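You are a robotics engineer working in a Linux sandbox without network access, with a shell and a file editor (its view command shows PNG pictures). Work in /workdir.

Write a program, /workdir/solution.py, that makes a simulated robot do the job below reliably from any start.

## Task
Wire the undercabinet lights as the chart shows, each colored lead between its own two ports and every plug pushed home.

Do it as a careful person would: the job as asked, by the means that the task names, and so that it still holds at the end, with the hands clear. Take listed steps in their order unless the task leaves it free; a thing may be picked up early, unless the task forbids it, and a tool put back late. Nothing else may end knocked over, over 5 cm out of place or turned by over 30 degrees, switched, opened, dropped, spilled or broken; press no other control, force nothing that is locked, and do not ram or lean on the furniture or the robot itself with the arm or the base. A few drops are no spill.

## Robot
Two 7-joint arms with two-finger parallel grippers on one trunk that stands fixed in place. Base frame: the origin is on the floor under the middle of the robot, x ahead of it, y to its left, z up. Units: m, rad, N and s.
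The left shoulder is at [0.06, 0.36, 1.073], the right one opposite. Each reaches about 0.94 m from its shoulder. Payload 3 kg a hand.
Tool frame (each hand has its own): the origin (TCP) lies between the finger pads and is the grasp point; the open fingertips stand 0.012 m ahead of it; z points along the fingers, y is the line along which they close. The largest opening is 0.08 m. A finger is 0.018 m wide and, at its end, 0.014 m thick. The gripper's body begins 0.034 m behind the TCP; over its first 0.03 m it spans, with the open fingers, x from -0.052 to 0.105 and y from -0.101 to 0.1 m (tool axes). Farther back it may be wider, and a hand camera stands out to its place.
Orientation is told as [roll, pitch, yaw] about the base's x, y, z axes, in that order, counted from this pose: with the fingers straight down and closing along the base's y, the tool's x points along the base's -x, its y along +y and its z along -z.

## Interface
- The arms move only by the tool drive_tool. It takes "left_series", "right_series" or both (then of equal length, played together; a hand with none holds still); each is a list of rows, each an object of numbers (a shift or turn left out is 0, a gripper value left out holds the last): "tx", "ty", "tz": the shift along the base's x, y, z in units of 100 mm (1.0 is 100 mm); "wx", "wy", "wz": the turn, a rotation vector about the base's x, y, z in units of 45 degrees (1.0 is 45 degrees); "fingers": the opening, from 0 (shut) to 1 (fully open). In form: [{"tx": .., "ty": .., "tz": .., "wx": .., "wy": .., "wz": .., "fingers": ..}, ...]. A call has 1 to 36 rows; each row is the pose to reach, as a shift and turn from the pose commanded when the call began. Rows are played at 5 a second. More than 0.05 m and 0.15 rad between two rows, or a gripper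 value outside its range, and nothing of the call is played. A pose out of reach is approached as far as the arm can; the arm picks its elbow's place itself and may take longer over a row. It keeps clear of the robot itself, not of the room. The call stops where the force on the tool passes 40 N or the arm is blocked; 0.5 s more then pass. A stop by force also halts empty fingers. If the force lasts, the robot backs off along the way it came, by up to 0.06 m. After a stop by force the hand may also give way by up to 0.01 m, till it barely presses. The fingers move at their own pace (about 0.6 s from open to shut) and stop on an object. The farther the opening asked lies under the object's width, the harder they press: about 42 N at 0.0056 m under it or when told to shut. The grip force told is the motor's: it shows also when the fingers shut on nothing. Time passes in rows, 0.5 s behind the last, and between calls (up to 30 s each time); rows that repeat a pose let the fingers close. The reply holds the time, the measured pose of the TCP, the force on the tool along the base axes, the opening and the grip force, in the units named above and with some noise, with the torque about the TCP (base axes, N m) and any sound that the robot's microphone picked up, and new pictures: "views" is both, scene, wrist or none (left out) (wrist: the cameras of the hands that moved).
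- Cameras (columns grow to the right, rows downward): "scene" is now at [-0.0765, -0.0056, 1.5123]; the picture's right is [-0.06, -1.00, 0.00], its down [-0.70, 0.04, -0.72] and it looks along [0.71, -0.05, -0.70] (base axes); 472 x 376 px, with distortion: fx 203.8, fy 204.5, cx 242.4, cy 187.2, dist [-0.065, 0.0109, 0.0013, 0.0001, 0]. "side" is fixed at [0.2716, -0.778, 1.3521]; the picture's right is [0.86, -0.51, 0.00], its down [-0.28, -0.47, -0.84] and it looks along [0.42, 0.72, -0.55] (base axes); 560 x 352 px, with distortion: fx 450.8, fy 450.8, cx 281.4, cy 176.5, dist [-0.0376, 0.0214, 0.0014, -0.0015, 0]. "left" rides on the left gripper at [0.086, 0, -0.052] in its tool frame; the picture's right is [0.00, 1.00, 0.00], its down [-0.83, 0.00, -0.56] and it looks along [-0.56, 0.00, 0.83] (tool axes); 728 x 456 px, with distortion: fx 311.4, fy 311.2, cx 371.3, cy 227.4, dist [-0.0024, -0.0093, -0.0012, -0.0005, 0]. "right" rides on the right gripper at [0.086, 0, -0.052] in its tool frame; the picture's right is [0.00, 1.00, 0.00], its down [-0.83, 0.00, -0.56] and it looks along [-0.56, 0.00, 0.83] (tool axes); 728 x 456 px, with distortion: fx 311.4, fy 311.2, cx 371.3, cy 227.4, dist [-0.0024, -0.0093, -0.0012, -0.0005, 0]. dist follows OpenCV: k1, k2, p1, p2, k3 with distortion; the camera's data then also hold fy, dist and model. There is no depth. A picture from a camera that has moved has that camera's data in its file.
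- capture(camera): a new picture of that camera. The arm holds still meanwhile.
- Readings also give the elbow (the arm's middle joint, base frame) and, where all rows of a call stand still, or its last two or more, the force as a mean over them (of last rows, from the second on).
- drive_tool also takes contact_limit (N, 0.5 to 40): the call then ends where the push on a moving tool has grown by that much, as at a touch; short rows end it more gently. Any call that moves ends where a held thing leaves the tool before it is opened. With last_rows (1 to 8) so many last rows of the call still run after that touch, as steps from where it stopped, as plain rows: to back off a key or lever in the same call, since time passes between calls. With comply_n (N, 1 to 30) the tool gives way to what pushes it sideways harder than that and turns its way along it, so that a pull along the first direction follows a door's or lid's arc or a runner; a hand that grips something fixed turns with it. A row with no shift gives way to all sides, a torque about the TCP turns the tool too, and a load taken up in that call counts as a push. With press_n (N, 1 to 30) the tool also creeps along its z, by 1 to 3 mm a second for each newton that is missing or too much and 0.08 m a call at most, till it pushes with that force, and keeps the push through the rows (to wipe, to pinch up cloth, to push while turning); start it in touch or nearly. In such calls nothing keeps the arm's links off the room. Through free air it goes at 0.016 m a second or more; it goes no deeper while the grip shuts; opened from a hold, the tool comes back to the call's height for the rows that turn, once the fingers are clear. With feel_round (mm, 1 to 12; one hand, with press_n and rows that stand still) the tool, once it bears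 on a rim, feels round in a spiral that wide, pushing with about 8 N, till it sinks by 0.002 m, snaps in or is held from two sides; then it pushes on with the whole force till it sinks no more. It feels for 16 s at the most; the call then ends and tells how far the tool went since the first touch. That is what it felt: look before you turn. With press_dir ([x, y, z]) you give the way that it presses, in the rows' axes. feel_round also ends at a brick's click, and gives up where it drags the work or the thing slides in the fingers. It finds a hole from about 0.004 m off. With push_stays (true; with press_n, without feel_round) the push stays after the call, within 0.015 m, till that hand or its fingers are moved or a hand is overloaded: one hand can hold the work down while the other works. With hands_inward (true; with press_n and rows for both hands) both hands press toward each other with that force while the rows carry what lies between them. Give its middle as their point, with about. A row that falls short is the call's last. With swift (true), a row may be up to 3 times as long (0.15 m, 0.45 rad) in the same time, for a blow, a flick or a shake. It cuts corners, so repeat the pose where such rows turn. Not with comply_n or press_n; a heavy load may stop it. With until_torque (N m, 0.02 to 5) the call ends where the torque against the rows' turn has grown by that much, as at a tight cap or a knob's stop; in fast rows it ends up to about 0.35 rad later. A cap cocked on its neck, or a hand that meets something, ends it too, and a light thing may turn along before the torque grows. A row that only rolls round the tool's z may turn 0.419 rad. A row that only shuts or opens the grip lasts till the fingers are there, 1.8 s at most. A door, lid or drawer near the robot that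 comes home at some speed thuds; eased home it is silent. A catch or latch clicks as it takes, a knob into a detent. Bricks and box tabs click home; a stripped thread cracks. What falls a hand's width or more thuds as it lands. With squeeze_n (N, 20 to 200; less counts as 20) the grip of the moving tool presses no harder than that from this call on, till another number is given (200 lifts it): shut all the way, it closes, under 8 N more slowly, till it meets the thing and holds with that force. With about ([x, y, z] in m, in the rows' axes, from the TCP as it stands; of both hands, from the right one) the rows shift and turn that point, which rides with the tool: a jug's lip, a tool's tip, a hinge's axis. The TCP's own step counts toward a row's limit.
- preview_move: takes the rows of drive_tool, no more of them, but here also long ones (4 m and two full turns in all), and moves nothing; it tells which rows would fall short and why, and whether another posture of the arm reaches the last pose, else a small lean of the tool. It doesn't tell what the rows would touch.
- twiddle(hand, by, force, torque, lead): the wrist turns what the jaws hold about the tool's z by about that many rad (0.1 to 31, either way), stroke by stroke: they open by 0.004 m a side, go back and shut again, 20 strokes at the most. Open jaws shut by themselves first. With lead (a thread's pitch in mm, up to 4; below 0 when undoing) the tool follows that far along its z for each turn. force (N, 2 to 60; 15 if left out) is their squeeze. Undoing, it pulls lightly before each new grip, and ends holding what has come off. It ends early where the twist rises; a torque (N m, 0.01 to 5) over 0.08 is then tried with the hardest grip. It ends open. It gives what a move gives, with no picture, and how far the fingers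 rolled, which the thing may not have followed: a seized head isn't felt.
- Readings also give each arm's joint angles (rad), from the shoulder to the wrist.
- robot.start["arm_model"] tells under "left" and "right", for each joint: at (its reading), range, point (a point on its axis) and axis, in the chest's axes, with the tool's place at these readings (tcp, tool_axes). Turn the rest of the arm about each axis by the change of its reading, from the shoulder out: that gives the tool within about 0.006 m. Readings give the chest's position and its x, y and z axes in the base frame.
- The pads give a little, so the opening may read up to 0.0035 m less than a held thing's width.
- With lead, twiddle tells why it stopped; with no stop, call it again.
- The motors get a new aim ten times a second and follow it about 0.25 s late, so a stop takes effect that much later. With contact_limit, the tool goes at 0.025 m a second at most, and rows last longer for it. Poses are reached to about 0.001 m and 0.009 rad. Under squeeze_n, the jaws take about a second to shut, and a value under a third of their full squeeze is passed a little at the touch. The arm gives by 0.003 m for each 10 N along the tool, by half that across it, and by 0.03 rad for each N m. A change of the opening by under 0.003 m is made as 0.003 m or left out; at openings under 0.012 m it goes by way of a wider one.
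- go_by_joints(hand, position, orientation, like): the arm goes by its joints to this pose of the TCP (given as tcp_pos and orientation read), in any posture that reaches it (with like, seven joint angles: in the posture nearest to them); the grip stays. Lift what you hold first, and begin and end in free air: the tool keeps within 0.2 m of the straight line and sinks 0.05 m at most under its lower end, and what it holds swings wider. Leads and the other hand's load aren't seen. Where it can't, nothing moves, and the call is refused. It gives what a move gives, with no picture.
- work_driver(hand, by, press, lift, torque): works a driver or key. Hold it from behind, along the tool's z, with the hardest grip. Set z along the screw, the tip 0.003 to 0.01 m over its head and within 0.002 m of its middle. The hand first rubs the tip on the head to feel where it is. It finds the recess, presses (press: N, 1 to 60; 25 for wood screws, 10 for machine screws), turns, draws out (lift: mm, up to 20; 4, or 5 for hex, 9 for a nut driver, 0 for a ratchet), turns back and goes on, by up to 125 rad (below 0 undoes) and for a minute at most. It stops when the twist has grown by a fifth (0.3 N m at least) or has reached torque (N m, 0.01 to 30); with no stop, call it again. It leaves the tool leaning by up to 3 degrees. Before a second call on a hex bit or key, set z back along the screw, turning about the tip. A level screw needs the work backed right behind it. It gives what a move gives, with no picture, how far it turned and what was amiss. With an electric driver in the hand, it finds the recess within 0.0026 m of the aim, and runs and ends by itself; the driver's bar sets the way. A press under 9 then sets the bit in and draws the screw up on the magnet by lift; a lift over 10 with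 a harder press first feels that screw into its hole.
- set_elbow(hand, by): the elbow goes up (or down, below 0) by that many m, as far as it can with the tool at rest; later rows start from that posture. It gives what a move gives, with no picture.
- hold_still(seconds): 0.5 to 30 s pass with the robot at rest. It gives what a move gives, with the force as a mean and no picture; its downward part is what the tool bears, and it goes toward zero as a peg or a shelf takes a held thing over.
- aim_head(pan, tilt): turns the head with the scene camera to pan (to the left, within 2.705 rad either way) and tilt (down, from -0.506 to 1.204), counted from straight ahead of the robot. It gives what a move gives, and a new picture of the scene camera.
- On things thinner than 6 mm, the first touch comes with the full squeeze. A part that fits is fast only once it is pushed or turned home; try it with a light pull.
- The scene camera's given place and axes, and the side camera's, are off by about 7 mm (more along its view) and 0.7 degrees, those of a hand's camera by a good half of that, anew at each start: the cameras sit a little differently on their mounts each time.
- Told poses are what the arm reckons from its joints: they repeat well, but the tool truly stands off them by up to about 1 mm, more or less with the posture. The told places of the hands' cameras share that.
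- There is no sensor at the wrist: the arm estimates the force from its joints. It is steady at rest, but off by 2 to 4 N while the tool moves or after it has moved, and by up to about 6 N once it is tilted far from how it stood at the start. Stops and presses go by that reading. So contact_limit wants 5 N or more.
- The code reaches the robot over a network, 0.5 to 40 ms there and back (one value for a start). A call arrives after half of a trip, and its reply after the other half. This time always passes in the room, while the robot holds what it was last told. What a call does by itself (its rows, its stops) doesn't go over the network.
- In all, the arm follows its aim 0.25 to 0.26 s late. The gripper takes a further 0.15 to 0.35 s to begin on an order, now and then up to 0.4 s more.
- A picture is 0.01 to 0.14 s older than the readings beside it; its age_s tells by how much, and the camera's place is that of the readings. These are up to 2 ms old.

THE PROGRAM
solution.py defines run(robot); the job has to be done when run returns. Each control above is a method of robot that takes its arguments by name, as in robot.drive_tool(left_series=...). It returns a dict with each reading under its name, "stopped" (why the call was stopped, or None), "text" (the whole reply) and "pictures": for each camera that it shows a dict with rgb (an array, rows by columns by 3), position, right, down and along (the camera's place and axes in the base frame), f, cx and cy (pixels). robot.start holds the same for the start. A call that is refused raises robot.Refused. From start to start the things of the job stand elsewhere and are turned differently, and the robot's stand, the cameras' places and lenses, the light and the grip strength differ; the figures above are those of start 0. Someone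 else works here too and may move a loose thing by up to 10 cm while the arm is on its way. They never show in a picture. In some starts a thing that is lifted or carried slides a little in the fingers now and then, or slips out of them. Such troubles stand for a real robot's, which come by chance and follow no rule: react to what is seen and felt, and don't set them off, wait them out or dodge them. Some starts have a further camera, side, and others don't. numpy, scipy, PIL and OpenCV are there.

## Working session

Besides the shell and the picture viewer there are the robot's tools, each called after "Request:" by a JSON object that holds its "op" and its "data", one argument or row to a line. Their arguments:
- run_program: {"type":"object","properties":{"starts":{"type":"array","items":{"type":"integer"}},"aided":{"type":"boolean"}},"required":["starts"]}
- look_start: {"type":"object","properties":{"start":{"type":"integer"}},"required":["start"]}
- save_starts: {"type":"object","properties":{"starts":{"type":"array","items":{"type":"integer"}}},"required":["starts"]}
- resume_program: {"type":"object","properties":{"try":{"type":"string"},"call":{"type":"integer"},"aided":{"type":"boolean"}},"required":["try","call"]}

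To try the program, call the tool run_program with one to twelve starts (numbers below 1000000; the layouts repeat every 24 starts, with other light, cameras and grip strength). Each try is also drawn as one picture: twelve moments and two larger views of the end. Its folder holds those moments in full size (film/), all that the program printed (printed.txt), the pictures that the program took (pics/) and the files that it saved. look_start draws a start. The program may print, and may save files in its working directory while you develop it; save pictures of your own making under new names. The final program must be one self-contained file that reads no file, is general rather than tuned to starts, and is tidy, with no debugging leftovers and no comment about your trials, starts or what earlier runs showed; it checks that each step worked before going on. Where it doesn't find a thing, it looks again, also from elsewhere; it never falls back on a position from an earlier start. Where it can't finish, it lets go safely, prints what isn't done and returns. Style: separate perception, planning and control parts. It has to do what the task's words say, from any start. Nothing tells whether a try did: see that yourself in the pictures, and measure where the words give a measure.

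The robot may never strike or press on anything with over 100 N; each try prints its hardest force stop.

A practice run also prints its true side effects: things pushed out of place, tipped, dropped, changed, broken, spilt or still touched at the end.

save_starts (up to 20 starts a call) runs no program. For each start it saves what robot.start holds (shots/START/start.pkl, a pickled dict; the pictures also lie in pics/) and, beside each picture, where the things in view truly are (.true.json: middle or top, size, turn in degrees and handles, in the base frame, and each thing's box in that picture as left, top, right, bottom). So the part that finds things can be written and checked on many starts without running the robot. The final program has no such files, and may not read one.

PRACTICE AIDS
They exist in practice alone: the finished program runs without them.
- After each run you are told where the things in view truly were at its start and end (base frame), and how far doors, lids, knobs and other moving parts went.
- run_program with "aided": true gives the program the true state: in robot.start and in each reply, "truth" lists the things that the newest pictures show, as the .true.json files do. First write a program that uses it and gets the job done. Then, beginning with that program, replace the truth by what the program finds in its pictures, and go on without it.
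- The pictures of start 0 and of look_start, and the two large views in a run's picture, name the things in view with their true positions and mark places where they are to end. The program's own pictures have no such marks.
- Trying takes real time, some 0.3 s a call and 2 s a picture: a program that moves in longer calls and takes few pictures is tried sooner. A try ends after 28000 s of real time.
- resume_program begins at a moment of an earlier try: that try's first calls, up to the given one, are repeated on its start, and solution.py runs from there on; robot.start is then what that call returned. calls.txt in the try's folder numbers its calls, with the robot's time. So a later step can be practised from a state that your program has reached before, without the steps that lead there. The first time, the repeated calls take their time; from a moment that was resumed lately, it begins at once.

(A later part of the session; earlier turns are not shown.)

```bash
cd /workdir/dev; wc -l src/*.py; cat build.sh; cat src/90_job.py
```

```text
  112 src/00_head.py
  193 src/10_view.py
  169 src/20_bench.py
   47 src/30_colour.py
  322 src/35_plugs.py
  337 src/50_grasps.py
  137 src/55_order.py
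  138 src/70_arms.py
  164 src/75_hand.py
  201 src/90_job.py
 1820 total
#!/bin/bash
cd /workdir
if [ "$1" = final ]; then cat dev/src/*.py > solution.py; else cat dev/src/*.py dev/tail.py $2 > solution.py; fi
python3 -m py_compile solution.py && wc -l solution.py; rm -rf __pycache__
# --------------------------------------------------------------------------------------
# The job
# --------------------------------------------------------------------------------------

MOST_ERRANDS = 60

# Places to look from, for both hands at once: x, the distance to the hand's own side,
# a shift to the left, z, and the tilt and heading in degrees.
OVERVIEW = ((0.60, 0.19, 0.0, 0.0, 0, 0), (0.66, 0.19, -0.06, -0.03, 12, 30),
            (0.70, 0.19, 0.0, -0.05, 22, 0), (0.66, 0.19, 0.06, -0.03, 12, -30))
PORT_VIEWS = (((-0.12, 0.19, 0.07, 0.2, 15, -35), (-0.10, 0.19, 0.0, 0.14, 25, 0), (-0.12, 0.19, -0.07, 0.2, 15, 35)),
              ((-0.12, 0.28, 0.0, 0.14, 25, 0),), ((-0.12, 0.14, 0.0, 0.14, 30, 0),))
SURVEYS = (((-0.08, 0.15, 0.0, 0.21, -15, 0), (-0.17, 0.24, 0.0, 0.19, 0, 0)),
           ((-0.12, 0.36, 0.0, 0.22, -8, 0), (-0.24, 0.15, 0.0, 0.22, -8, 0)),
           ((-0.09, 0.27, 0.0, 0.17, -15, 0), (-0.2, 0.15, 0.0, 0.17, 0, 0)))
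INSPECTION = ((-0.055, 0.14, 0.0, 0.15, -5, 0), (-0.055, 0.26, 0.0, 0.15, -5, 0))
CHART_VIEWS = ((-0.08, 0.0, 0.0, 0.26, 40, 0), (-0.04, 0.06, 0.0, 0.28, 45, 0), (-0.14, -0.05, 0.0, 0.26, 45, 0))
ASIDE = (-0.18, 0.36, 0.0, 0.22, 5, 0)


def lookout(arm, place):
    x, outward, shift, z, tilt, heading = place
    pose = Pose(np.array([x, outward * arm.sign + shift, z]), tool_axes(np.radians(heading), np.radians(tilt)))
    return [Step(arm.within_reach(pose), TRAVEL, FULL_OPENING)]


def first_that_works(attempt, choices):
    """The result of the attempt for the first choice with which it raises no Trouble."""
    for choice in choices[:-1]:
        try:
            return attempt(choice)
        except Trouble:
            continue
    return attempt(choices[-1])


class Setup:
    """Finds the bench, the chart and the ports, and calibrates the hand cameras on the way."""

    def __init__(self, arms):
        self.arms = arms
        self.album = {arm: [(arms.robot.start["pictures"][arm.side], arm.opening)] for arm in arms}
        self.middle = 0.6 * np.mean([arm.pose.p[1] for arm in arms]) - 0.03
        self.height = min(arm.pose.p[2] for arm in arms) - 0.05

    def photograph(self, places):
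        for arm, picture in self.arms.photograph({arm: lookout(arm, place) for arm, place in places.items()}).items():
            self.album[arm].append((picture, arm.opening))

    def views(self, arm):
        return [arm.view(*entry) for entry in self.album[arm]]

    def find_bench(self, shift):
        """Look around from high above for the bench and the row of devices, then feel for the top."""
        for place in np.array(OVERVIEW) + (shift, 0.0, self.middle + shift, self.height, 0.0, 0.0):
            self.photograph(dict.fromkeys(self.arms, place))
        mounts, points = {}, {}
        for arm in self.arms:
            views = self.views(arm)
            mounts[arm], points[arm] = calibrate_mount(views, matched_features(views), (24.0, 9.0, 3.0, 1.8))
        cloud = np.vstack(list(points.values()))
        bench = find_bench(cloud, rough_top(cloud), 0.5)
        for arm in self.arms:
            arm.mount, arm.bench = mounts[arm], bench
        views = [view for arm in self.arms for view in self.views(arm)[-len(OVERVIEW):]]
        touches = [bare_places(views, arm.shoulder) for arm in self.arms]
        tops = [touch_bench(self.arms, dict(zip(self.arms, places))) for places in zip(*touches)]
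        for arm in self.arms:
            arm.bench = arm.bench.shifted(min(top[arm] for top in tops) * UP)

    def read_chart(self, choice):
        place, arm = choice
        self.photograph({arm: place, self.arms.other(arm): ASIDE})
        return read_chart(arm.view(*self.album[arm][-1]))

    def find_ports(self, places):
        """Look at the devices from close by, settle where each arm reckons them, and find the ports."""
        for place in places:
            self.photograph(dict.fromkeys(self.arms, place))
        for arm in [*self.arms] * 2:
            mount, bench = refine_calibration(self.views(arm))
            arm.mount, arm.bench = arm.mount @ mount, arm.bench @ bench
        for arm in self.arms:
            arm.mount = arm.mount.shifted((-finger_offset(self.views(arm)), 0.0, 0.0))
        gap = sideways_gap(*map(self.views, self.arms))
        for arm in self.arms:
            arm.bench = arm.bench.shifted(arm.bench.axes[:, 1] * arm.sign * gap / 2)
        return find_ports([view for arm in self.arms for view in self.views(arm)], 2 * len(COLOURS))

    def ports_and_chart(self):
        first_that_works(self.find_bench, (0.0, -0.04, 0.04))
        ports = first_that_works(self.find_ports, PORT_VIEWS)
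        nearer_first = sorted(self.arms, key=lambda arm: abs(arm.shoulder[1]))
        return ports, first_that_works(self.read_chart, list(itertools.product(CHART_VIEWS, nearer_first)))


class Wiring:
    """Surveys the leads and runs errands until every plug is home."""

    def __init__(self, arms, ports, chart):
        self.arms, self.ports, self.chart = arms, ports, chart
        self.filled = set()
        self.doubted = set()
        self.tries = Counter()
        self.misses = []

    def look_from(self, places):
        return [arm.view(picture) for place in places
                for arm, picture in self.arms.photograph({arm: lookout(arm, place) for arm in self.arms}).items()]

    def stand_clear(self):
        self.arms.move({arm: [rest_step(arm)] for arm in self.arms})

    def forget_emptied_ports(self, views):
        self.filled = {port for port in self.filled if port_evidence(views, self.chart[port], self.ports[port]) > -0.4}

    def survey(self):
        """Find the plugs and choose an errand, looking from further places while no sure one turns up."""
        views = []
        for places in SURVEYS:
            views += self.look_from(places)
            self.forget_emptied_ports(views)
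            scene = Scene(find_plugs(views, self.ports, self.chart, self.filled), self.ports, self.chart,
                          {arm.side: arm.shoulder for arm in self.arms}, self.misses)
            errand = next_errand(scene, self.tries)
            if errand and not errand.plug.hidden:
                break
        return errand, scene, views

    def all_home(self):
        """Once every port counts as filled, look closely; a plug that seems to stand out is seated anew."""
        if len(self.filled) == len(self.ports):
            self.stand_clear()
            views = self.look_from(INSPECTION)
            self.forget_emptied_ports(views)
            doubts = set(np.flatnonzero(standing_out(views, self.ports) > 0.0035).tolist()) - self.doubted
            self.filled -= doubts
            self.doubted |= doubts
        return len(self.filled) == len(self.ports)

    @staticmethod
    def confirm(errand, scene, views, close_view):
        """The errand and the scene, corrected by a close view."""
        if any(has_moved(close_view, plug) for plug in scene.plugs if plug.port is None):
            raise Setback("a lead has moved")
        side, views = errand.grasp.side, views + [close_view]
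        plugs = {plug: seen_again(plug, views) if plug.colour == errand.plug.colour else plug for plug in scene.plugs}
        scene = replace(scene, plugs=list(plugs.values()))
        better = plan_errand(errand.kind, plugs[errand.plug], errand.port,
                             replace(scene, shoulders={side: scene.shoulders[side]}))
        if better.cost > errand.cost + 2.0:
            raise Setback("the plug is harder to take than it seemed")
        return better, scene

    def carry_out(self, errand, scene, views):
        hand = Handling(self.arms, errand.grasp)
        mouth = self.ports[errand.port]
        self.tries[errand.port, errand.kind] += 1
        try:
            errand, scene = self.confirm(errand, scene, views, hand.hover())
            hand.take(errand.grasp)
            if errand.kind != WIRE:
                hand.set_down(errand.rest)
            elif hand.plug_in(mouth):
                self.filled.add(errand.port)
            else:
                hand.set_down(resting_place(errand.grasp, errand.plug, mouth, scene)[0])
        except (Setback, self.arms.robot.Refused):
            self.misses.append(errand.grasp.tool)
        hand.let_go()
        if hand.tugged_out:
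            self.filled -= {other.port for other in scene.partners(errand.plug)}

    def wire(self):
        for _ in range(MOST_ERRANDS):
            errand, scene, views = self.survey()
            if errand is None:
                break
            self.carry_out(errand, scene, views)
            if self.all_home():
                break
        self.stand_clear()

    def report(self):
        missing = [f"{colour} in port {port + 1} from the left"
                   for port, colour in enumerate(self.chart) if port not in self.filled]
        return "Not done: " + ", ".join(missing) + "." if missing else "All plugs are home."


def run(robot):
    arms = Arms(robot)
    try:
        wiring = Wiring(arms, *Setup(arms).ports_and_chart())
    except (Trouble, robot.Refused) as trouble:
        print(f"Nothing is wired: {trouble}.")
        return
    try:
        wiring.wire()
    except robot.Refused as refusal:
        print(f"A move was refused: {refusal}")
    print(wiring.report())
```

```bash
cd /workdir/dev; cat src/75_hand.py; cat tail.py
```

```text
# --------------------------------------------------------------------------------------
# Control: handling a plug
# --------------------------------------------------------------------------------------

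CARRY_HEIGHT = 0.064
STAND_OFF = 0.038  # how far short of home the plug is lined up with its port
PIN_LENGTH = PIN_TIP - PLUG_FRONT
TAUT = 14.0  # the pull in N at which a carried lead counts as caught
FIRM = 33.0  # the force in N that seats or unseats most plugs
SEATING, UNSEATING = "snap", "pop"  # how a plug sounds as it goes home and as it comes out


class Setback(Exception):
    """A step did not work; the hand lets go and the scene is looked at afresh."""


def backed_off(pose, distance):
    return pose.shifted(-distance * pose.axes[:, 2])


def rest_step(arm):
    """Out of the other arm's way and well above the bench."""
    return Step(Pose(np.array([-0.24, arm.shoulder[1] + 0.06 * arm.sign, 0.23]), FINGERS_DOWN))


class Handling:
    """One hand's dealings with one plug; tugged_out tells that they pulled another from its port."""

    def __init__(self, arms, grasp):
        self.arms = arms
        self.arm = arms.by_side[grasp.side]
        self.grasp = grasp
        self.grip = grasp.grip
        self.tugged_out = False

    def move(self, *steps, **options):
        reply = self.arms.move({self.arm: list(steps)}, **options)
        self.tugged_out |= UNSEATING in reply["text"]
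        return reply

    @property
    def plug_pose(self):
        return self.arm.pose @ self.grip

    def tool_for(self, plug_pose):
        return plug_pose @ self.grip.inverse()

    def hover(self):
        """Bring the hand over the plug, the other out of its way, and return a close view."""
        other = self.arms.other(self.arm)
        above = backed_off(self.grasp.tool, 0.06)
        steps = [Step(backed_off(above, 0.05), TRAVEL, self.grasp.opening), Step(above), Step()]
        self.arms.move({other: [rest_step(other)], self.arm: steps})
        if not self.arm.is_at(above, 0.005, 0.05):
            raise Setback("the hand did not get over the plug")
        return self.arm.view(self.arms.capture(self.arm))

    def take(self, grasp):
        """Come down on the plug and shut the fingers."""
        self.grasp, self.grip = grasp, grasp.grip
        above = backed_off(grasp.tool, 0.06)
        steps = [Step(backed_off(grasp.tool, 0.035), CARRY, grasp.opening)]
        if not self.arm.is_at(above, 0.003, 0.03) or abs(self.arm.opening - grasp.opening) > 0.003:
            steps[:0] = [Step(above, CARRY, grasp.opening)] * 2
        self.move(*steps)
        self.move(Step(grasp.tool, CREEP), pressing=True, contact_limit=10.0)
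        if not self.arm.is_at(grasp.tool, 0.005, 0.04):
            raise Setback("something kept the fingers from coming down")
        self.move(Step(opening=0.0), pressing=True)
        if not grasp.on_cord:
            x, _, z = self.arm.pose.inverse().apply((grasp.tool @ grasp.grip).p)
            self.grip = Pose(np.array([x, 0.0, z]), grasp.grip.axes)
        self.check_hold()

    def check_hold(self):
        low, high = (0.0008, 0.0145) if self.grasp.on_cord else (2 * PLUG_HALF - 0.0035, self.grasp.width + 0.002)
        if not low < self.arm.opening < high:
            raise Setback("the fingers do not hold the plug")

    def withdraw(self):
        """If the pin is at the devices, draw the plug straight back; return whether it is free."""
        if self.grasp.on_cord or self.plug_pose.apply((PIN_TIP, 0.0, 0.0))[0] < -0.002:
            return True
        back = self.arm.pose.shifted((-0.005 - PIN_LENGTH, 0.0, 0.0))
        reply = self.arms.move({self.arm: [Step(back, CREEP)]}, contact_limit=FIRM)
        self.check_hold()
        return not reply["stopped"]

    def carry_to(self, tool):
        """Take the plug up, over and down; return whether the lead allowed it."""
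        steps = [Step(way.shifted(max(CARRY_HEIGHT - (way @ self.grip).p[2], 0.0) * UP), CARRY)
                 for way in (self.arm.pose, tool)]
        return not self.move(*steps, Step(tool, CARRY), contact_limit=TAUT)["stopped"]

    def line_up(self, mouth):
        """Carry the plug in front of its port and see how it now sits in the fingers."""
        ahead = self.tool_for(home_pose(mouth).shifted((-STAND_OFF, 0.0, 0.0)))
        arrived = self.carry_to(ahead) and self.arm.is_at(ahead, 0.006, 0.06)
        self.check_hold()
        if not arrived:
            self.set_down(self.grasp.tool)
            raise Setback("the plug could not be carried to its port")
        view = self.arm.view(self.arms.capture(self.arm))
        error = pin_height_error(view, self.plug_pose)
        self.grip = self.grip.shifted(self.grip.axes[:, 2] * error * ramp(abs(error), 0.0008, 0.002))
        return view

    def push_home(self, mouth):
        """Push the plug into the port, feeling for the hole if need be; return whether it snapped home."""
        home = home_pose(mouth)

        def snaps(steps, **options):
            return SEATING in self.move(*steps, pressing=True, **options)["text"]

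        def to_depths(speed, *depths):
            return [Step(self.tool_for(home.shifted((depth, 0.0, 0.0))), speed) for depth in depths]

        snapped = snaps(to_depths(CREEP, -0.018, -0.003), contact_limit=12.0)
        if snapped or home.p[0] - self.plug_pose.p[0] < PIN_LENGTH + 0.001:
            snapped |= snaps(to_depths(0.7 * CREEP, 0.009), contact_limit=FIRM)
        if not snapped:
            inward = self.arm.bench.axes[:, 0].tolist()
            snapped = snaps([Step(), Step()], press_n=20.0, feel_round=7.0, press_dir=inward)
            home = Pose(np.r_[home.p[0], self.plug_pose.p[1:]], home.axes)
            snapped |= snaps(to_depths(CREEP, 0.012), contact_limit=FIRM if snapped else 40.0)
        return snapped

    def plug_in(self, mouth):
        """Return whether the plug is now home; one that a firm pull leaves in its port was so already."""
        if not self.withdraw():
            return np.linalg.norm(self.plug_pose.p - home_pose(mouth).p) < 0.008
        self.line_up(mouth)
        return self.push_home(mouth)

    def set_down(self, tool):
        """Set the plug down at this tool pose or, if its lead is caught, short of it."""
        if not self.withdraw():
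            raise Setback("the plug is stuck in a port")
        arrived = self.carry_to(tool.shifted(0.012 * UP))
        if not arrived:
            self.check_hold()
            self.give_way()
            tool = self.arm.pose.shifted((tool.p[2] - self.arm.pose.p[2]) * UP)
        self.move(Step(tool, CREEP), pressing=True, contact_limit=8.0)
        if not arrived:
            raise Setback("the lead is caught")

    def give_way(self):
        """Follow the pull of a taut cord a little way, but not toward the devices if they are near."""
        pose = self.arm.pose
        shift = 0.025 * unit(self.arm.force @ self.arm.bench.axes * (1.0, 1.0, 0.0))
        shift[0] = min(shift[0], max(-0.07 - pose.p[0], 0.0))
        self.move(Step(pose.shifted(shift), CARRY), contact_limit=TAUT)

    def let_go(self):
        """Ease off any push, open the fingers a little and draw the hand up, freeing it from cords."""
        self.move(Step(self.arm.pose, CARRY), Step(opening=max(self.arm.opening, RELEASE_OPENING)), pressing=True)
        for opening in (None, 0.05, 0.0, 0.03):
            up = backed_off(self.arm.pose, max(0.12 - self.arm.pose.p[2], 0.0))
            if not self.move(Step(up, CARRY, opening), contact_limit=TAUT)["stopped"]:
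                return
            self.give_way()




# ---- development logging ----
import pickle as _pk, time as _tm, traceback as _tb
_L=[];_N=[0];_T=[0.0];_f=open('log.txt','w');_JOB=[None];_TR=[None]
def _log(*a):
    _f.write(' '.join(str(np.round(x,4).tolist()) if isinstance(x,(np.ndarray,float)) else str(x) for x in a)+'\n');_f.flush()
class _Robot:
    def __init__(s,r): s.r=r;s.start=r.start;s.Refused=r.Refused
    def __getattr__(s,n):
        def call(**k):
            rep=getattr(s.r,n)(**k);_N[0]+=1;_T[0]=rep.get('time_s',_T[0])
            if rep.get('truth'): _TR[0]=rep['truth']
            o={a:b for a,b in k.items() if not a.endswith('_series')}
            x=[l for l in rep['text'].split('\n') if any(w in l for w in('heard','short','felt','feel','note'))]
            sd=[a[:-7] for a in k if a.endswith('_series')]
            _log('  #%d'%_N[0],n,'t',_T[0],[(a[0],len(k[a+'_series'])) for a in sd],o or '',*[(np.array(rep[a+'_tcp_pos']).tolist(),np.round(rep[a+'_wrist_force']).tolist(),rep[a+'_gripper_width']) for a in sd if len(sd)==1],rep.get('stopped') or '',x or '')
            return rep
        return call
def _pp(p): return '%s h%.0f r%.0f'%(np.round(p.p*1000,1).tolist(),np.degrees(p.heading),np.degrees(p.rise))
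def _vs(v): return dict(p=v.pose.p,axes=v.pose.axes,told=v.told,opening=v.opening,mount=(v.mount.p,v.mount.axes))
def _ps(p): return (p.colour,p.pose.p,p.pose.axes,p.cord,p.port,p.hidden)
def _es(e): return dict(kind=e.kind,plug=_ps(e.plug),port=e.port,side=e.grasp.side,tool=(e.grasp.tool.p,e.grasp.tool.axes),opening=e.grasp.opening,tail=e.grasp.tail,width=e.grasp.width,grip=(e.grasp.grip.p,e.grasp.grip.axes),cost=e.cost,rest=e.rest and (e.rest.p,e.rest.axes))
def _el(e): return '%s->%d %s %s cost %.2f plug %s open %.0f tilt %.0f tw %.0f grip %s'%(e.plug.colour,e.port,e.grasp.side,'WIRE' if e.rest is None else 'SHIFT '+_pp(e.rest@e.grasp.grip) if e.kind==SHIFT else 'TOW tail %.0f from %s to %s'%(1000*e.grasp.tail,(e.grasp.tool.p*1000).round(),(e.rest.p*1000).round()),e.cost,_pp(e.plug.pose),e.grasp.opening*1000,np.degrees(np.arcsin(e.grasp.grip.axes[2,0])),np.degrees(wrap((e.grasp.tool@e.grasp.grip).heading-e.plug.pose.heading)),np.round(e.grasp.grip.p*1000,1).tolist())
def _wrap(o,n,after):
    f=o[n] if isinstance(o,dict) else getattr(o,n)
    def g(*a,**k):
        t=_tm.process_time()
        try: r=f(*a,**k)
        except (Setback,Trouble) as e:
            _log('!!',n,type(e).__name__,e);raise
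        after(r,_tm.process_time()-t,*a);return r
    o.__setitem__(n,g) if isinstance(o,dict) else setattr(o,n,g)
def _rec(kind,**k):
    _L.append(dict(kind=kind,call=_N[0],t=_T[0],truth=_TR[0],**k))
def _a_view(r,t,v,pic,*a): v.told=(tuple(pic['position']),tuple(pic['along']),_N[0])
_wrap(View,'__init__',_a_view)
def _a_cal(r,t,j,*a): _log('calibrated',t,*[(a.side,np.round(a.mount.p*1000,1).tolist(),np.round(a.bench.p*1000,1).tolist(),float(round(np.degrees(a.bench.heading),2))) for a in j.arms])
_wrap(Setup,'find_bench',_a_cal);_wrap(Setup,'find_ports',_a_cal);_wrap(Setup,'read_chart',lambda *a:0)
def _a_ports(r,t,j):
    _log('ports',r[0][:,1],r[0][0,2],''.join(c[0] if c!='black' else 'k' for c in r[1]));_rec('setup',ports=r[0],chart=r[1],arms={a.side:(a.mount.p,a.mount.axes,a.bench.p,a.bench.axes) for a in j.arms})
_wrap(Setup,'ports_and_chart',_a_ports)
def _a_survey(r,t,j):
    e,scene,views=r;plugs=scene.plugs;_log('SURVEY',sum(x['kind']=='survey' for x in _L),'cpu %.1f'%t,'views',len(views),'plugs',len(plugs),[p.colour for p in plugs if p.hidden] or '','filled',sorted(j.filled),e and _el(e));_rec('survey',views=[_vs(v) for v in views],plugs=[_ps(p) for p in plugs],errand=e and _es(e),filled=set(j.filled),tries=dict(j.tries),misses=[(m.p,m.axes) for m in j.misses])
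_wrap(Wiring,'survey',_a_survey)
def _a_look(r,t,j,places):
    if places is INSPECTION:
        _rec('inspect',views=[_vs(v) for v in r]);_log('INSPECT',(1000*standing_out(r,j.ports)).round(1).tolist())
_wrap(Wiring,'look_from',_a_look)
def _a_hover(r,t,h): _rec('hover',view=_vs(r))
_wrap(Handling,'hover',_a_hover)
def _a_conf(r,t,*a): _log(' confirm cpu %.1f'%t,_el(r[0]));_rec('confirm',errand=_es(r[0]))
_wrap(Wiring,'confirm',_a_conf);Wiring.confirm=staticmethod(Wiring.confirm)
_wrap(Handling,'take',lambda r,t,h,e:_rec('take',tool=(h.arm.pose.p,h.arm.pose.axes),grip=(h.grip.p,h.grip.axes)))
def _a_line(r,t,h,m): _rec('line',view=_vs(r),tool=(h.arm.pose.p,h.arm.pose.axes),grip=(h.grip.p,h.grip.axes),side=h.arm.side)
_wrap(Handling,'line_up',_a_line);_wrap(globals(),'pin_height_error',lambda r,*a:abs(r)>0.0015 and _log(' PIN %.1f'%(1000*r)))
def _a_push(r,t,h,m): _log(' PUSH','ok' if r else 'FAILED',_pp(h.plug_pose));_rec('push',ok=r,tool=(h.arm.pose.p,h.arm.pose.axes))
_wrap(Handling,'push_home',_a_push);_wrap(Handling,'set_down',lambda *a:0);_wrap(Handling,'withdraw',lambda r,*a:r or _log(' STUCK'));_wrap(Handling,'let_go',lambda r,t,h,*a:h.tugged_out and _log(' POPPED'))
_run=run
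def run(robot):
    try: _run(_Robot(robot))
    except Exception: _log(_tb.format_exc());print(_tb.format_exc()[-600:])
    _log('END',_T[0]);_pk.dump(_L,open('log.pkl','wb'))
```

```bash
cd /workdir/dev; cat src/50_grasps.py src/55_order.py
```

```text
# --------------------------------------------------------------------------------------
# Planning: where the hand can go and how it takes hold
# --------------------------------------------------------------------------------------

FINGER_HALF = 0.009  # this and the following: the hand in its tool frame
FINGERTIP = 0.012
FINGER_THICKNESS = 0.014
HAND_BOXES = np.array([[(-0.021, -0.101, -0.2), (0.021, 0.101, -0.034)],
                       [(-0.030, -0.101, -0.2), (0.030, 0.101, -0.060)],
                       [(-0.052, -0.017, -0.2), (0.0, 0.017, -0.045)],
                       [(0.060, -0.016, -0.2), (0.090, 0.016, -0.050)]])
HAND_POINTS = np.array([(x, y, high[2]) for low, high in HAND_BOXES
                        for x in np.linspace(low[0], high[0], 4) for y in np.linspace(low[1], high[1], 7)]
                       + [(0.105, y, -0.072) for y in (-0.016, 0.016)])
SHOULDERS = {"left": np.array([0.06, 0.36, 1.073]), "right": np.array([0.06, -0.36, 1.073])}
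HEADING_RANGES = {"left": np.radians([-150, 85]), "right": np.radians([-85, 150])}
WRIST_REACH = 0.70
RELEASE_OPENING = 0.024
LONG_TAIL = 0.07  # with more cord than this between them, a tethered plug no longer follows the fingers
IMPOSSIBLE = 1000.0


def spare_reach(shoulder, places, axes):
    """How much farther the arm could stretch at these tool poses."""
    along = axes[..., 2]
    offset = places - 0.207 * along - shoulder
    outward = unit(offset - (offset * along).sum(-1, keepdims=True) * along)
    return WRIST_REACH - np.linalg.norm(offset - 0.088 * outward, axis=-1)


def reach_cost(shoulder, places, axes):
    spare = spare_reach(shoulder, places, axes)
    return np.where(spare > 0.0, 0.3 * ramp(spare, 0.04, 0.0) + 0.1 * ramp(spare, 0.3, 0.0), IMPOSSIBLE)


def finger_corners(openings):
    """The corners of the fingertips in the tool frame, for each opening."""
    signs = np.array(list(itertools.product((-1, 1), (-1, 1))))
    corners = np.empty((len(openings), 4, 3))
    corners[..., 0], corners[..., 2] = signs[:, 0] * FINGER_HALF, FINGERTIP
    corners[..., 1] = signs[:, 1] * (openings[:, None] / 2 + FINGER_THICKNESS)
    return corners


def fixture_cost(places, axes, openings):
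    """The cost of the hand coming too near the devices, the bench top or its front edge."""
    body = np.einsum("nij,mj->nmi", axes, HAND_POINTS) + places[:, None]
    tips = np.einsum("nij,nmj->nmi", axes, finger_corners(openings)) + places[:, None]
    points = np.concatenate([body, tips], 1)
    room = np.maximum(-points[..., 0], points[..., 2] - DEVICE_TOP).min(1)
    room = np.minimum(room, body[..., 2].min(1) - 0.012)
    refused = (room < 0.003) | (places[:, 0] < 0.01 - BENCH_DEPTH)
    return np.where(refused, IMPOSSIBLE, 0.5 * ramp(room, 0.008, 0.003))


def bare_places(views, shoulder):
    """Two places of the bench top, free of leads, that the hand on this shoulder can touch."""
    outward = np.sign(shoulder[1]) * np.arange(0.14, 0.4, 0.01)
    places = np.array(list(itertools.product(np.arange(0.04 - BENCH_DEPTH, -0.064, 0.01), outward, [0.0])))
    costs = share_of_leads(views, places) + 0.02 * (abs(places[:, 1]) + reach_cost(shoulder, places, FINGERS_DOWN))
    first = places[costs.argmin()]
    return first, places[(costs + (np.linalg.norm(places - first, axis=1) < 0.06)).argmin()]


def spheres_of(plug, body=True, cord=slice(None)):
    """Rows of centre, radius, and the costs of meeting the sphere with a finger or the hand's body."""
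    rows = [(*centre, CORD_RADIUS, 6.0, 0.3) for centre in plug.cord[cord]]
    if body:
        cost = 12.0 if plug.port is None else 100.0
        rows += [(*plug.pose.apply((x, 0.0, 0.0)), radius, cost, cost) for x, radius in (
            (0.021, 0.003), (0.008, 0.008), (0.001, 0.008), (-0.006, 0.008), (-0.016, 0.0045), (-0.021, 0.004))]
    return np.reshape(rows, (-1, 6))


def clutter_cost(places, axes, openings, spheres, margin=0.0):
    """The cost of what the hand would land on or shut in, coming down along its fingers."""
    near = (spheres[:, :2] > places[:, :2].min(0) - 0.13) & (spheres[:, :2] < places[:, :2].max(0) + 0.13)
    spheres = spheres[near.all(1)]
    local = (spheres[:, :3] - places[:, None]) @ axes
    radii, finger_costs, body_costs = spheres[:, 3:].T
    x, y, z = np.moveaxis(local, 2, 0)
    outer = np.reshape(openings, (-1, 1)) / 2 + FINGER_THICKNESS + 0.012 * ramp(z, -0.006, -0.026)
    room = np.maximum.reduce([abs(x) - FINGER_HALF, abs(y) - outer, z - FINGERTIP + 0.002]) - radii
    cost = (finger_costs * ramp(room, 0.005 + margin, -0.002) ** 2).max(1, initial=0.0)
    high = spheres[:, 2] > 0.015
    for start, end in HAND_BOXES:
        room = np.maximum(start - local[:, high], local[:, high] - end).max(-1) - radii[high]
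        cost += (body_costs[high] * ramp(room, 0.004, -0.001) ** 2).max(1, initial=0.0)
    return cost


def hanging_loop(left, right):
    """The plan view of a springy lead between the poses of its left and right plug."""
    start, end = (pose.apply((SLEEVE_END, 0.0, 0.0))[:2] for pose in (left, right))
    s = (np.arange(40) + 0.5) / 40
    straight = left.heading + np.pi + (np.pi + right.heading - left.heading) * s
    bends = np.stack([s * (1 - s), s * (1 - s) * (1 - 2 * s)], 1)

    def cord(shape):
        angles = straight + bends @ shape
        return start + np.cumsum(np.stack([np.cos(angles), np.sin(angles)], 1), 0) * CORD_LENGTH / len(s)

    shape = least_squares(lambda shape: np.r_[cord(shape)[-1] - end, 0.0005 * shape], np.zeros(2), max_nfev=20).x
    return np.vstack([left.p[:2], start, cord(shape), right.p[:2]])


def covering(points, places, headings, doubt):
    """From 0 to 1: how likely these points (plan view) keep the fingers off plugs that lie so."""
    x, y = np.moveaxis((points - places[..., None, :2]) @ frame(headings)[..., :2, :2], -1, 0)
    room = np.maximum(abs(x + 0.004) - 0.011, abs(y) - 0.026).min(-1, initial=1.0)
    return ramp(room, doubt, -doubt / 2)


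@dataclass(frozen=True, eq=False)
class Scene:
    """What the planner knows; misses are tool poses at which taking hold has failed."""

    plugs: list
    ports: np.ndarray
    chart: list
    shoulders: dict
    misses: list

    def partners(self, plug):
        return [other for other in self.plugs if other.colour == plug.colour and other is not plug]

    def is_tethered(self, plug):
        return any(other.port is not None for other in self.partners(plug))

    def ports_for(self, colour):
        return self.ports[np.array(self.chart) == colour]

    def spheres_around(self, plug, partner_cord=slice(None)):
        """The spheres of all the other plugs and their cords."""
        return np.vstack([np.zeros((0, 6))] + [
            spheres_of(other, cord=partner_cord if other.colour == plug.colour else slice(None))
            for other in self.plugs if other is not plug])

    def cords_to_come(self, plug):
        """The plan view of where the other unfinished leads will hang."""
        unfinished = {other.colour for other in self.plugs if other.port is None} - {plug.colour}
        loops = [hanging_loop(*map(home_pose, self.ports_for(colour))) for colour in unfinished]
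        return np.vstack([np.zeros((0, 2)), *loops])

    def repetition_cost(self, places, axes):
        return sum(3.0 * (np.linalg.norm(places - miss.p, axis=1) < 0.008) * (axes[..., 1] @ miss.axes[:, 1] > 0.97)
                   for miss in self.misses)


@dataclass(frozen=True, eq=False)
class Grasp:
    """A way to take hold.

    width is that of what the fingers will hold, tail the length of cord between them and
    the plug, and grip the plug's pose in the tool frame once they are shut.
    """

    side: str
    tool: Pose
    opening: float
    width: float
    tail: float
    grip: Pose
    cost: float

    @property
    def on_cord(self):
        return self.tail > 0.0


class Holds:
    """The many ways to close the fingers on one spot (a pose along a lead), as arrays."""

    def __init__(self, plug, spot, tail, spheres, scene, reverse=False):
        self.tail, on_cord = tail, tail > 0.0
        twist, tilt, slack, raised = (a.ravel() for a in np.meshgrid(
            np.radians([0, -10, 10, -20, 20, -32, 32]), np.radians([6, 12, 18, 24]), (0.013, 0.007),
            [0.0] if on_cord else (0.0, 0.004)))
        heading, rise = (spot.heading + np.pi, -spot.rise) if reverse else (spot.heading, spot.rise)
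        self.width = 2 * (CORD_RADIUS if on_cord else PLUG_HALF * abs(frame(heading)[:, 1] @ spot.axes[:, 1:]).sum())
        self.headings = wrap(heading + twist)
        self.axes = tool_axes(self.headings, tilt + rise)
        self.openings = self.width / np.cos(twist) + 2 * FINGER_HALF * np.tan(abs(twist)) + slack
        sag = -np.einsum("nj,nmj->nm", self.axes[:, 2], finger_corners(self.openings)).min(1)
        lowest = (max(0.0, spot.p[2] - 0.016) if on_cord
                  else max(0.0012, spot.p[2] - 0.006 - FINGER_HALF * abs(np.sin(rise))))
        self.places = spot.p - 0.007 * self.axes[..., 2]
        self.places[:, 2] = lowest + raised + sag
        self.costs = (0.8 * (twist / 0.5) ** 2 + 1.5 * abs(tilt - np.radians(12)) + 0.4 * (slack < 0.01)
                      + 1.5 * (raised > 0) + fixture_cost(self.places, self.axes, self.openings)
                      + clutter_cost(self.places, self.axes, self.openings, spheres)
                      + scene.repetition_cost(self.places, self.axes))
        plug_places = spot.p + frame(twist) @ (plug.pose.p - spot.p)
        self.grip_places = np.einsum("nji,nj->ni", self.axes, plug_places - self.places)
        self.grip_axes = self.axes.transpose(0, 2, 1) @ frame(plug.pose.heading + twist, plug.pose.rise)

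    def best(self, side, shoulder, extra_costs):
        low, high = HEADING_RANGES[side]
        usable = (self.headings > low) & (self.headings < high)
        costs = np.where(usable, self.costs + reach_cost(shoulder, self.places, self.axes), IMPOSSIBLE) + extra_costs
        k = costs.argmin()
        return Grasp(side, Pose(self.places[k], self.axes[k]), self.openings[k], self.width, self.tail,
                     Pose(self.grip_places[k], self.grip_axes[k]), costs[k])


def body_spot(plug, along):
    return plug.pose @ Pose(np.array([along, 0.0, 0.0]), np.eye(3))


def cord_stations(plug):
    """Every other point of the plug's cord: its number, and the length of cord up to it."""
    return [(k, path_length(plug.cord[:k + 1])) for k in range(1, len(plug.cord) - 2, 2)]


def cord_spot(plug, k):
    x, y, z = unit(plug.cord[k - 1] - plug.cord[k + 1])
    return Pose(plug.cord[k], frame(np.arctan2(y, x), np.clip(np.arcsin(z), -0.2, 0.2)))


def wiring_grasp(plug, mouth, scene):
    """The best grasp with which one hand can take the plug and push it into this port."""
    spheres = np.vstack([scene.spheres_around(plug), spheres_of(plug, False, slice(12, None))])
    grasps = []
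    for along, extra in ((-0.002, 0.0), (-0.005, 0.15), (-0.008, 0.7)):
        holds = Holds(plug, body_spot(plug, along), 0.0, spheres, scene)
        axes = holds.grip_axes.transpose(0, 2, 1)
        places = home_pose(mouth).p - np.einsum("nij,nj->ni", axes, holds.grip_places)
        at_port = extra + fixture_cost(places, axes, np.full(len(places), RELEASE_OPENING))
        grasps += [holds.best(side, shoulder, at_port + reach_cost(shoulder, places + (0.01, 0.0, 0.0), axes))
                   for side, shoulder in scene.shoulders.items()]
    return min(grasps, key=lambda grasp: grasp.cost)


def moving_grasps(plug, spot, tail, spheres, scene, extra_cost):
    """Each hand's best grasp at a spot; where the lead runs along the row, either way round."""
    reversals = (False, True) if abs(spot.heading) > 1.0 else (False,)
    ways = [Holds(plug, spot, tail, spheres, scene, reverse) for reverse in reversals]
    return [holds.best(side, shoulder, extra_cost) for holds in ways for side, shoulder in scene.shoulders.items()]


def shifting_grasps(plug, scene):
    """Grasps on the plug, or on its cord where the plug goes along with the hand."""
    spheres = scene.spheres_around(plug)
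    spots = [(cord_spot(plug, k), tail, 0.6 + 20 * tail) for k, tail in cord_stations(plug)
             if tail < LONG_TAIL or not scene.is_tethered(plug)]
    if not plug.hidden:
        spots += [(body_spot(plug, along), 0.0, 20 * abs(along)) for along in (0.008, 0.001, -0.006, -0.011)]
    return [grasp for spot, tail, extra in spots for grasp in moving_grasps(plug, spot, tail, spheres, scene, extra)]


def towing_grasps(plug, scene):
    """Grasps far along a half wired lead, from which its loose plug can only trail behind."""
    if not scene.is_tethered(plug):
        return []
    ends = [plug, *scene.partners(plug)]
    others = np.vstack([spheres_of(other, cord=slice(0 if other in ends else None)) for other in scene.plugs])
    own = np.vstack([spheres_of(end, body=False) for end in ends])
    grasps = []
    for end in ends:
        for k, run in cord_stations(end):
            if run >= LONG_TAIL:
                spot, tail = cord_spot(end, k), run if end is plug else CORD_LENGTH - run
                spheres = np.vstack([others, own[np.linalg.norm(own[:, :3] - spot.p, axis=1) > 0.025]])
                grasps += moving_grasps(plug, spot, tail, spheres, scene, 6.0 * tail)
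    return grasps


def stretch_cost(places, grasp, plug, scene):
    """The cost of the hand going so far that the cord tightens against a wired partner."""
    anchors = [other.cord[0] for other in scene.partners(plug) if other.port is not None]
    stretch = sum(np.linalg.norm(places - anchor, axis=1) for anchor in anchors) / (CORD_LENGTH - grasp.tail)
    return 8.0 * ramp(stretch, 0.7, 0.88) + IMPOSSIBLE * (stretch > 0.88)


def towing_place(grasp, plug, mouth, scene):
    """Where to draw a cord so that its plug trails out into the open: the tool's pose and its cost."""
    _, y, z = grasp.tool.p
    places = np.array(list(itertools.product(np.arange(-0.215, -0.06, 0.015), y + np.arange(-0.3, 0.301, 0.02),
                                             [z + 0.015])))
    axes = np.tile(grasp.tool.axes, (len(places), 1, 1))
    trail, length = (plug.pose.p - places) * (1.0, 1.0, 0.0), grasp.tail - SLEEVE_END
    spots = np.c_[(places + length * unit(trail))[:, :2], np.full(len(places), 2 * PLUG_HALF)]
    drawn = np.linalg.norm(trail, axis=1) - length
    costs = 20.0 * ramp(drawn, 0.06, -0.03) + 4.0 * abs(spots[:, 1] - mouth[1]) + 4.0 * ramp(spots[:, 0], -0.12, -0.04)
    costs += stretch_cost(places, grasp, plug, scene) + reach_cost(scene.shoulders[grasp.side], places, axes)
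    costs += fixture_cost(places, axes, np.full(len(places), grasp.opening))

    few = np.argsort(costs)[:60]
    spheres = scene.spheres_around(plug, partner_cord=slice(14))
    costs = costs[few] + 0.5 * clutter_cost(places[few], axes[few], grasp.opening, spheres)
    costs += 0.5 * clutter_cost(spots[few], tool_axes(np.arctan2(trail[few, 1], trail[few, 0])), 0.027, spheres, 0.02)
    return Pose(places[few[costs.argmin()]], grasp.tool.axes), costs.min()


def resting_place(grasp, plug, mouth, scene):
    """Where to lay a held plug so that it is easy to wire: the tool's pose and its cost."""
    x, y, heading = (a.ravel() for a in np.meshgrid(np.arange(-0.185, -0.06, 0.015),
                                                    plug.pose.p[1] + np.arange(-0.15, 0.151, 0.015),
                                                    np.radians([0, -25, 25, -60, 60])))
    spots = np.stack([x, y, np.full_like(x, PLUG_HALF)], 1)
    held = grasp.tool @ grasp.grip
    turn = wrap(heading - held.heading)
    axes = frame(turn) @ grasp.tool.axes
    places = spots + frame(turn) @ (grasp.tool.p - held.p)
    places[:, 2] = grasp.tool.p[2] + 0.001 - (0.0 if grasp.on_cord else max(held.p[2] - PLUG_HALF, 0.0))
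    slack = grasp.on_cord * np.linalg.norm(grasp.grip.p)
    moved = np.linalg.norm(spots - plug.pose.p, axis=1)

    costs = 2.0 * moved + 4.0 * ramp(moved, 0.02 + 0.5 * slack, 0.01) + 4.0 * abs(y - mouth[1]) + 1.2 * heading ** 2
    costs += 0.3 * abs(turn) + ramp(x, -0.1, -0.06) * (1.0 + 6.0 * abs(heading)) + 0.5 * ramp(x, -0.155, -0.185)
    pull = np.linalg.norm(places - plug.pose.p, axis=1) - np.linalg.norm(grasp.tool.p - plug.pose.p)
    costs += ramp(grasp.tail, 0.04, 0.09) * (8.0 * ramp(pull, 0.06, 0.0) + 2.0 * abs(turn))
    for partner in scene.partners(plug):
        span = np.linalg.norm(spots - partner.pose.p, axis=1)
        own_side = (y - partner.pose.p[1]) * np.sign(mouth[1] - scene.ports_for(plug.colour)[:, 1].mean())
        costs += 5.0 * ramp(span, 0.19, 0.28) + 2.0 * ramp(span, 0.07, 0.03)
        costs += 3.0 * ramp(own_side, 0.06, 0.02) + 4.0 * ramp(own_side, 0.02, -0.04)
    low, high = HEADING_RANGES[grasp.side]
    tool_heading = Pose(grasp.tool.p, grasp.tool.axes @ FINGERS_DOWN).heading + turn
    costs[(tool_heading < low) | (tool_heading > high) | (abs(turn) > 2.4)] = IMPOSSIBLE
    costs += fixture_cost(places, axes, np.full(len(places), grasp.opening))
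    costs += stretch_cost(places, grasp, plug, scene) + reach_cost(scene.shoulders[grasp.side], places, axes)
    usual = tool_axes(0.0, np.radians(18))
    onward = [np.minimum(spare_reach(shoulder, spots + 0.008 * UP, usual), 0.02)
              for shoulder in scene.shoulders.values() if spare_reach(shoulder, mouth + 0.008 * UP, usual) > -0.01]
    costs += 30.0 * (0.02 - np.max(onward or [0.0], 0))

    few = np.argsort(costs)[:400]
    spheres = scene.spheres_around(plug, partner_cord=slice(14))
    costs = costs[few] + 0.5 * clutter_cost(places[few], axes[few], grasp.opening, spheres)
    costs += clutter_cost(spots[few] + (-0.003, 0.0, 0.007), tool_axes(heading[few], np.radians(12)),
                          0.027, spheres, margin=0.012 + 0.2 * slack)
    costs += 4.0 * covering(scene.cords_to_come(plug), spots[few], heading[few], 0.02)
    best = few[costs.argmin()]
    return Pose(places[best], axes[best]), costs.min()


# --------------------------------------------------------------------------------------
# Planning: what to do next
# --------------------------------------------------------------------------------------

WIRE, SHIFT, TOW = "wire", "shift", "tow"
BASE_COSTS = {WIRE: 0.0, SHIFT: 2.0, TOW: 5.5}
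REPEAT_COSTS = {WIRE: 0.5, SHIFT: 1.5, TOW: 1.0}
SNAGGING_COST = 3.0  # for a grasp that is likely to carry another cord along to the port


def winding(plug):
    """How far the cord turns to the left on its way from the plug, counted from straight back."""
    steps = np.diff(np.vstack([plug.pose.p, plug.cord[:31]]), axis=0)
    return np.unwrap(np.r_[plug.pose.heading, np.arctan2(-steps[:, 1], -steps[:, 0])])[-1]


def assign_ports(plugs, ports, chart):
    """The port for each loose plug, chosen so that its lead ends up without a twist."""
    targets = {}
    for colour in COLOURS:
        loose = [plug for plug in plugs if plug.colour == colour and plug.port is None]
        free = [port for port, wanted in enumerate(chart)
                if wanted == colour and all(plug.port != port for plug in plugs)]
        if len(loose) < len(free):
            free.sort(key=lambda port: min((abs(ports[port, 1] - plug.pose.p[1]) for plug in loose), default=0))
        targets.update(zip(sorted(loose, key=lambda plug: -winding(plug) - 8.0 * plug.pose.p[1]), free))
    return targets


def covering_by_lead(pair, wired, loose, targets, ports):
    """How much one lead covers each loose plug once these of its plugs are wired.

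    A lead curls up: its own second plug ends under the cord unless it lies well inward of the first one's port.
    """
    pair = sorted(pair, key=lambda plug: targets.get(plug, plug.port))
    if not wired or len(pair) < 2:
        points = np.vstack([spheres_of(plug)[:, :2] for plug in pair])
        return np.array([0.0 if plug in pair else covering(points, plug.pose.p, plug.pose.heading, 0.004)
                         for plug in loose])
    loop = hanging_loop(*(home_pose(ports[targets[plug]]) if plug in wired else plug.pose for plug in pair))
    doubt = 0.025 if any(plug in targets and plug not in wired for plug in pair) else 0.015
    left, right = (ports[targets.get(plug, plug.port), 1] for plug in pair)
    inward = {pair[0]: pair[0].pose.p[1] - right, pair[1]: left - pair[1].pose.p[1]}
    return np.array([ramp(inward[plug], 0.025, -0.005) if plug in pair
                     else covering(loop, plug.pose.p, plug.pose.heading, doubt) for plug in loose])


def trouble_ahead(targets, scene):
    """For each loose plug: how much covering is still to come, at best, if it is wired first."""
    loose = list(targets)
    pairs = [pair for colour in COLOURS if (pair := [plug for plug in scene.plugs if plug.colour == colour])]

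    @cache
    def covered(lead, wired):
        return covering_by_lead(pairs[lead], wired, loose, targets, scene.ports)

    @cache
    def least(wired):
        now = sum(covered(lead, wired.intersection(pair)) for lead, pair in enumerate(pairs))
        return min((now[k] + least(wired | {plug}) for k, plug in enumerate(loose) if plug not in wired), default=0.0)

    return {plug: least(frozenset([plug])) for plug in loose}


@dataclass(frozen=True, eq=False)
class Errand:
    """Wire a plug to its port, or only shift or tow it to a better place, where the tool is at rest."""

    kind: str
    plug: Plug
    port: int
    grasp: Grasp | None = None
    cost: float = IMPOSSIBLE
    rest: Pose | None = None


def best_of_each_hand(grasps, count):
    usable = sorted((grasp for grasp in grasps if grasp.cost < IMPOSSIBLE), key=lambda grasp: grasp.cost)
    return [grasp for side in SIDES for grasp in [grasp for grasp in usable if grasp.side == side][:count]]


def plan_errand(kind, plug, port, scene):
    mouth, errands = scene.ports[port], [Errand(kind, plug, port)]
    if kind != WIRE:
        find_grasps, find_place, count = ((shifting_grasps, resting_place, 1) if kind == SHIFT
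                                          else (towing_grasps, towing_place, 10))
        for grasp in best_of_each_hand(find_grasps(plug, scene), count):
            rest, cost = find_place(grasp, plug, mouth, scene)
            errands.append(Errand(kind, plug, port, grasp, BASE_COSTS[kind] + grasp.cost + 0.3 * cost, rest))
    elif not plug.hidden:
        grasp = wiring_grasp(plug, mouth, scene)
        errands.append(Errand(kind, plug, port, grasp, grasp.cost + SNAGGING_COST * ramp(grasp.cost, 4.5, 6.0)))
    return min(errands, key=lambda errand: errand.cost)


def urgency(plug, mouth, scene):
    """A half wired lead is best finished soon, the more so if wiring others will not free its plug."""
    if not scene.is_tethered(plug):
        return 0.0
    wired = [other for other in scene.plugs if other.port is not None]
    return 5.0 if wiring_grasp(plug, mouth, replace(scene, plugs=wired + [plug])).cost > 3.0 else 1.0


def making_way(errand, targets, scene, tries):
    """A shift that takes a loose plug from where this errand's cord would come to lie on it, or None."""
    pair = [errand.plug, *scene.partners(errand.plug)]

    def covered(plug):
        return covering_by_lead(pair, {errand.plug}, [plug], targets, scene.ports)[0]

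    for plug, port in targets.items():
        if plug not in pair and not tries[port, SHIFT] and covered(plug) > 0.6:
            shift = plan_errand(SHIFT, plug, port, scene)
            if (shift.cost < 3.8 and not shift.grasp.on_cord
                    and covered(replace(plug, pose=shift.rest @ shift.grasp.grip)) < 0.3):
                return shift
    return None


def next_errand(scene, tries):
    """The most promising errand, or None; tries counts earlier errands by port and kind."""
    targets = assign_ports(scene.plugs, scene.ports, scene.chart)
    ahead = trouble_ahead(targets, scene)
    can_wait = {plug: 2.5 * (ahead[plug] - min(ahead.values()))
                + (4.0 if plug.hidden else -urgency(plug, scene.ports[port], scene)) for plug, port in targets.items()}
    best, least = None, IMPOSSIBLE / 10
    for kind, (plug, port) in itertools.product((WIRE, SHIFT, TOW), targets.items()):
        burden = can_wait[plug] + REPEAT_COSTS[kind] * tries[port, kind]
        if burden + BASE_COSTS[kind] < least:
            errand = plan_errand(kind, plug, port, scene)
            if errand.cost + burden < least:
                best, least = errand, errand.cost + burden
    if best and best.kind == WIRE:
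        return making_way(best, targets, scene, tries) or best
    return best
```

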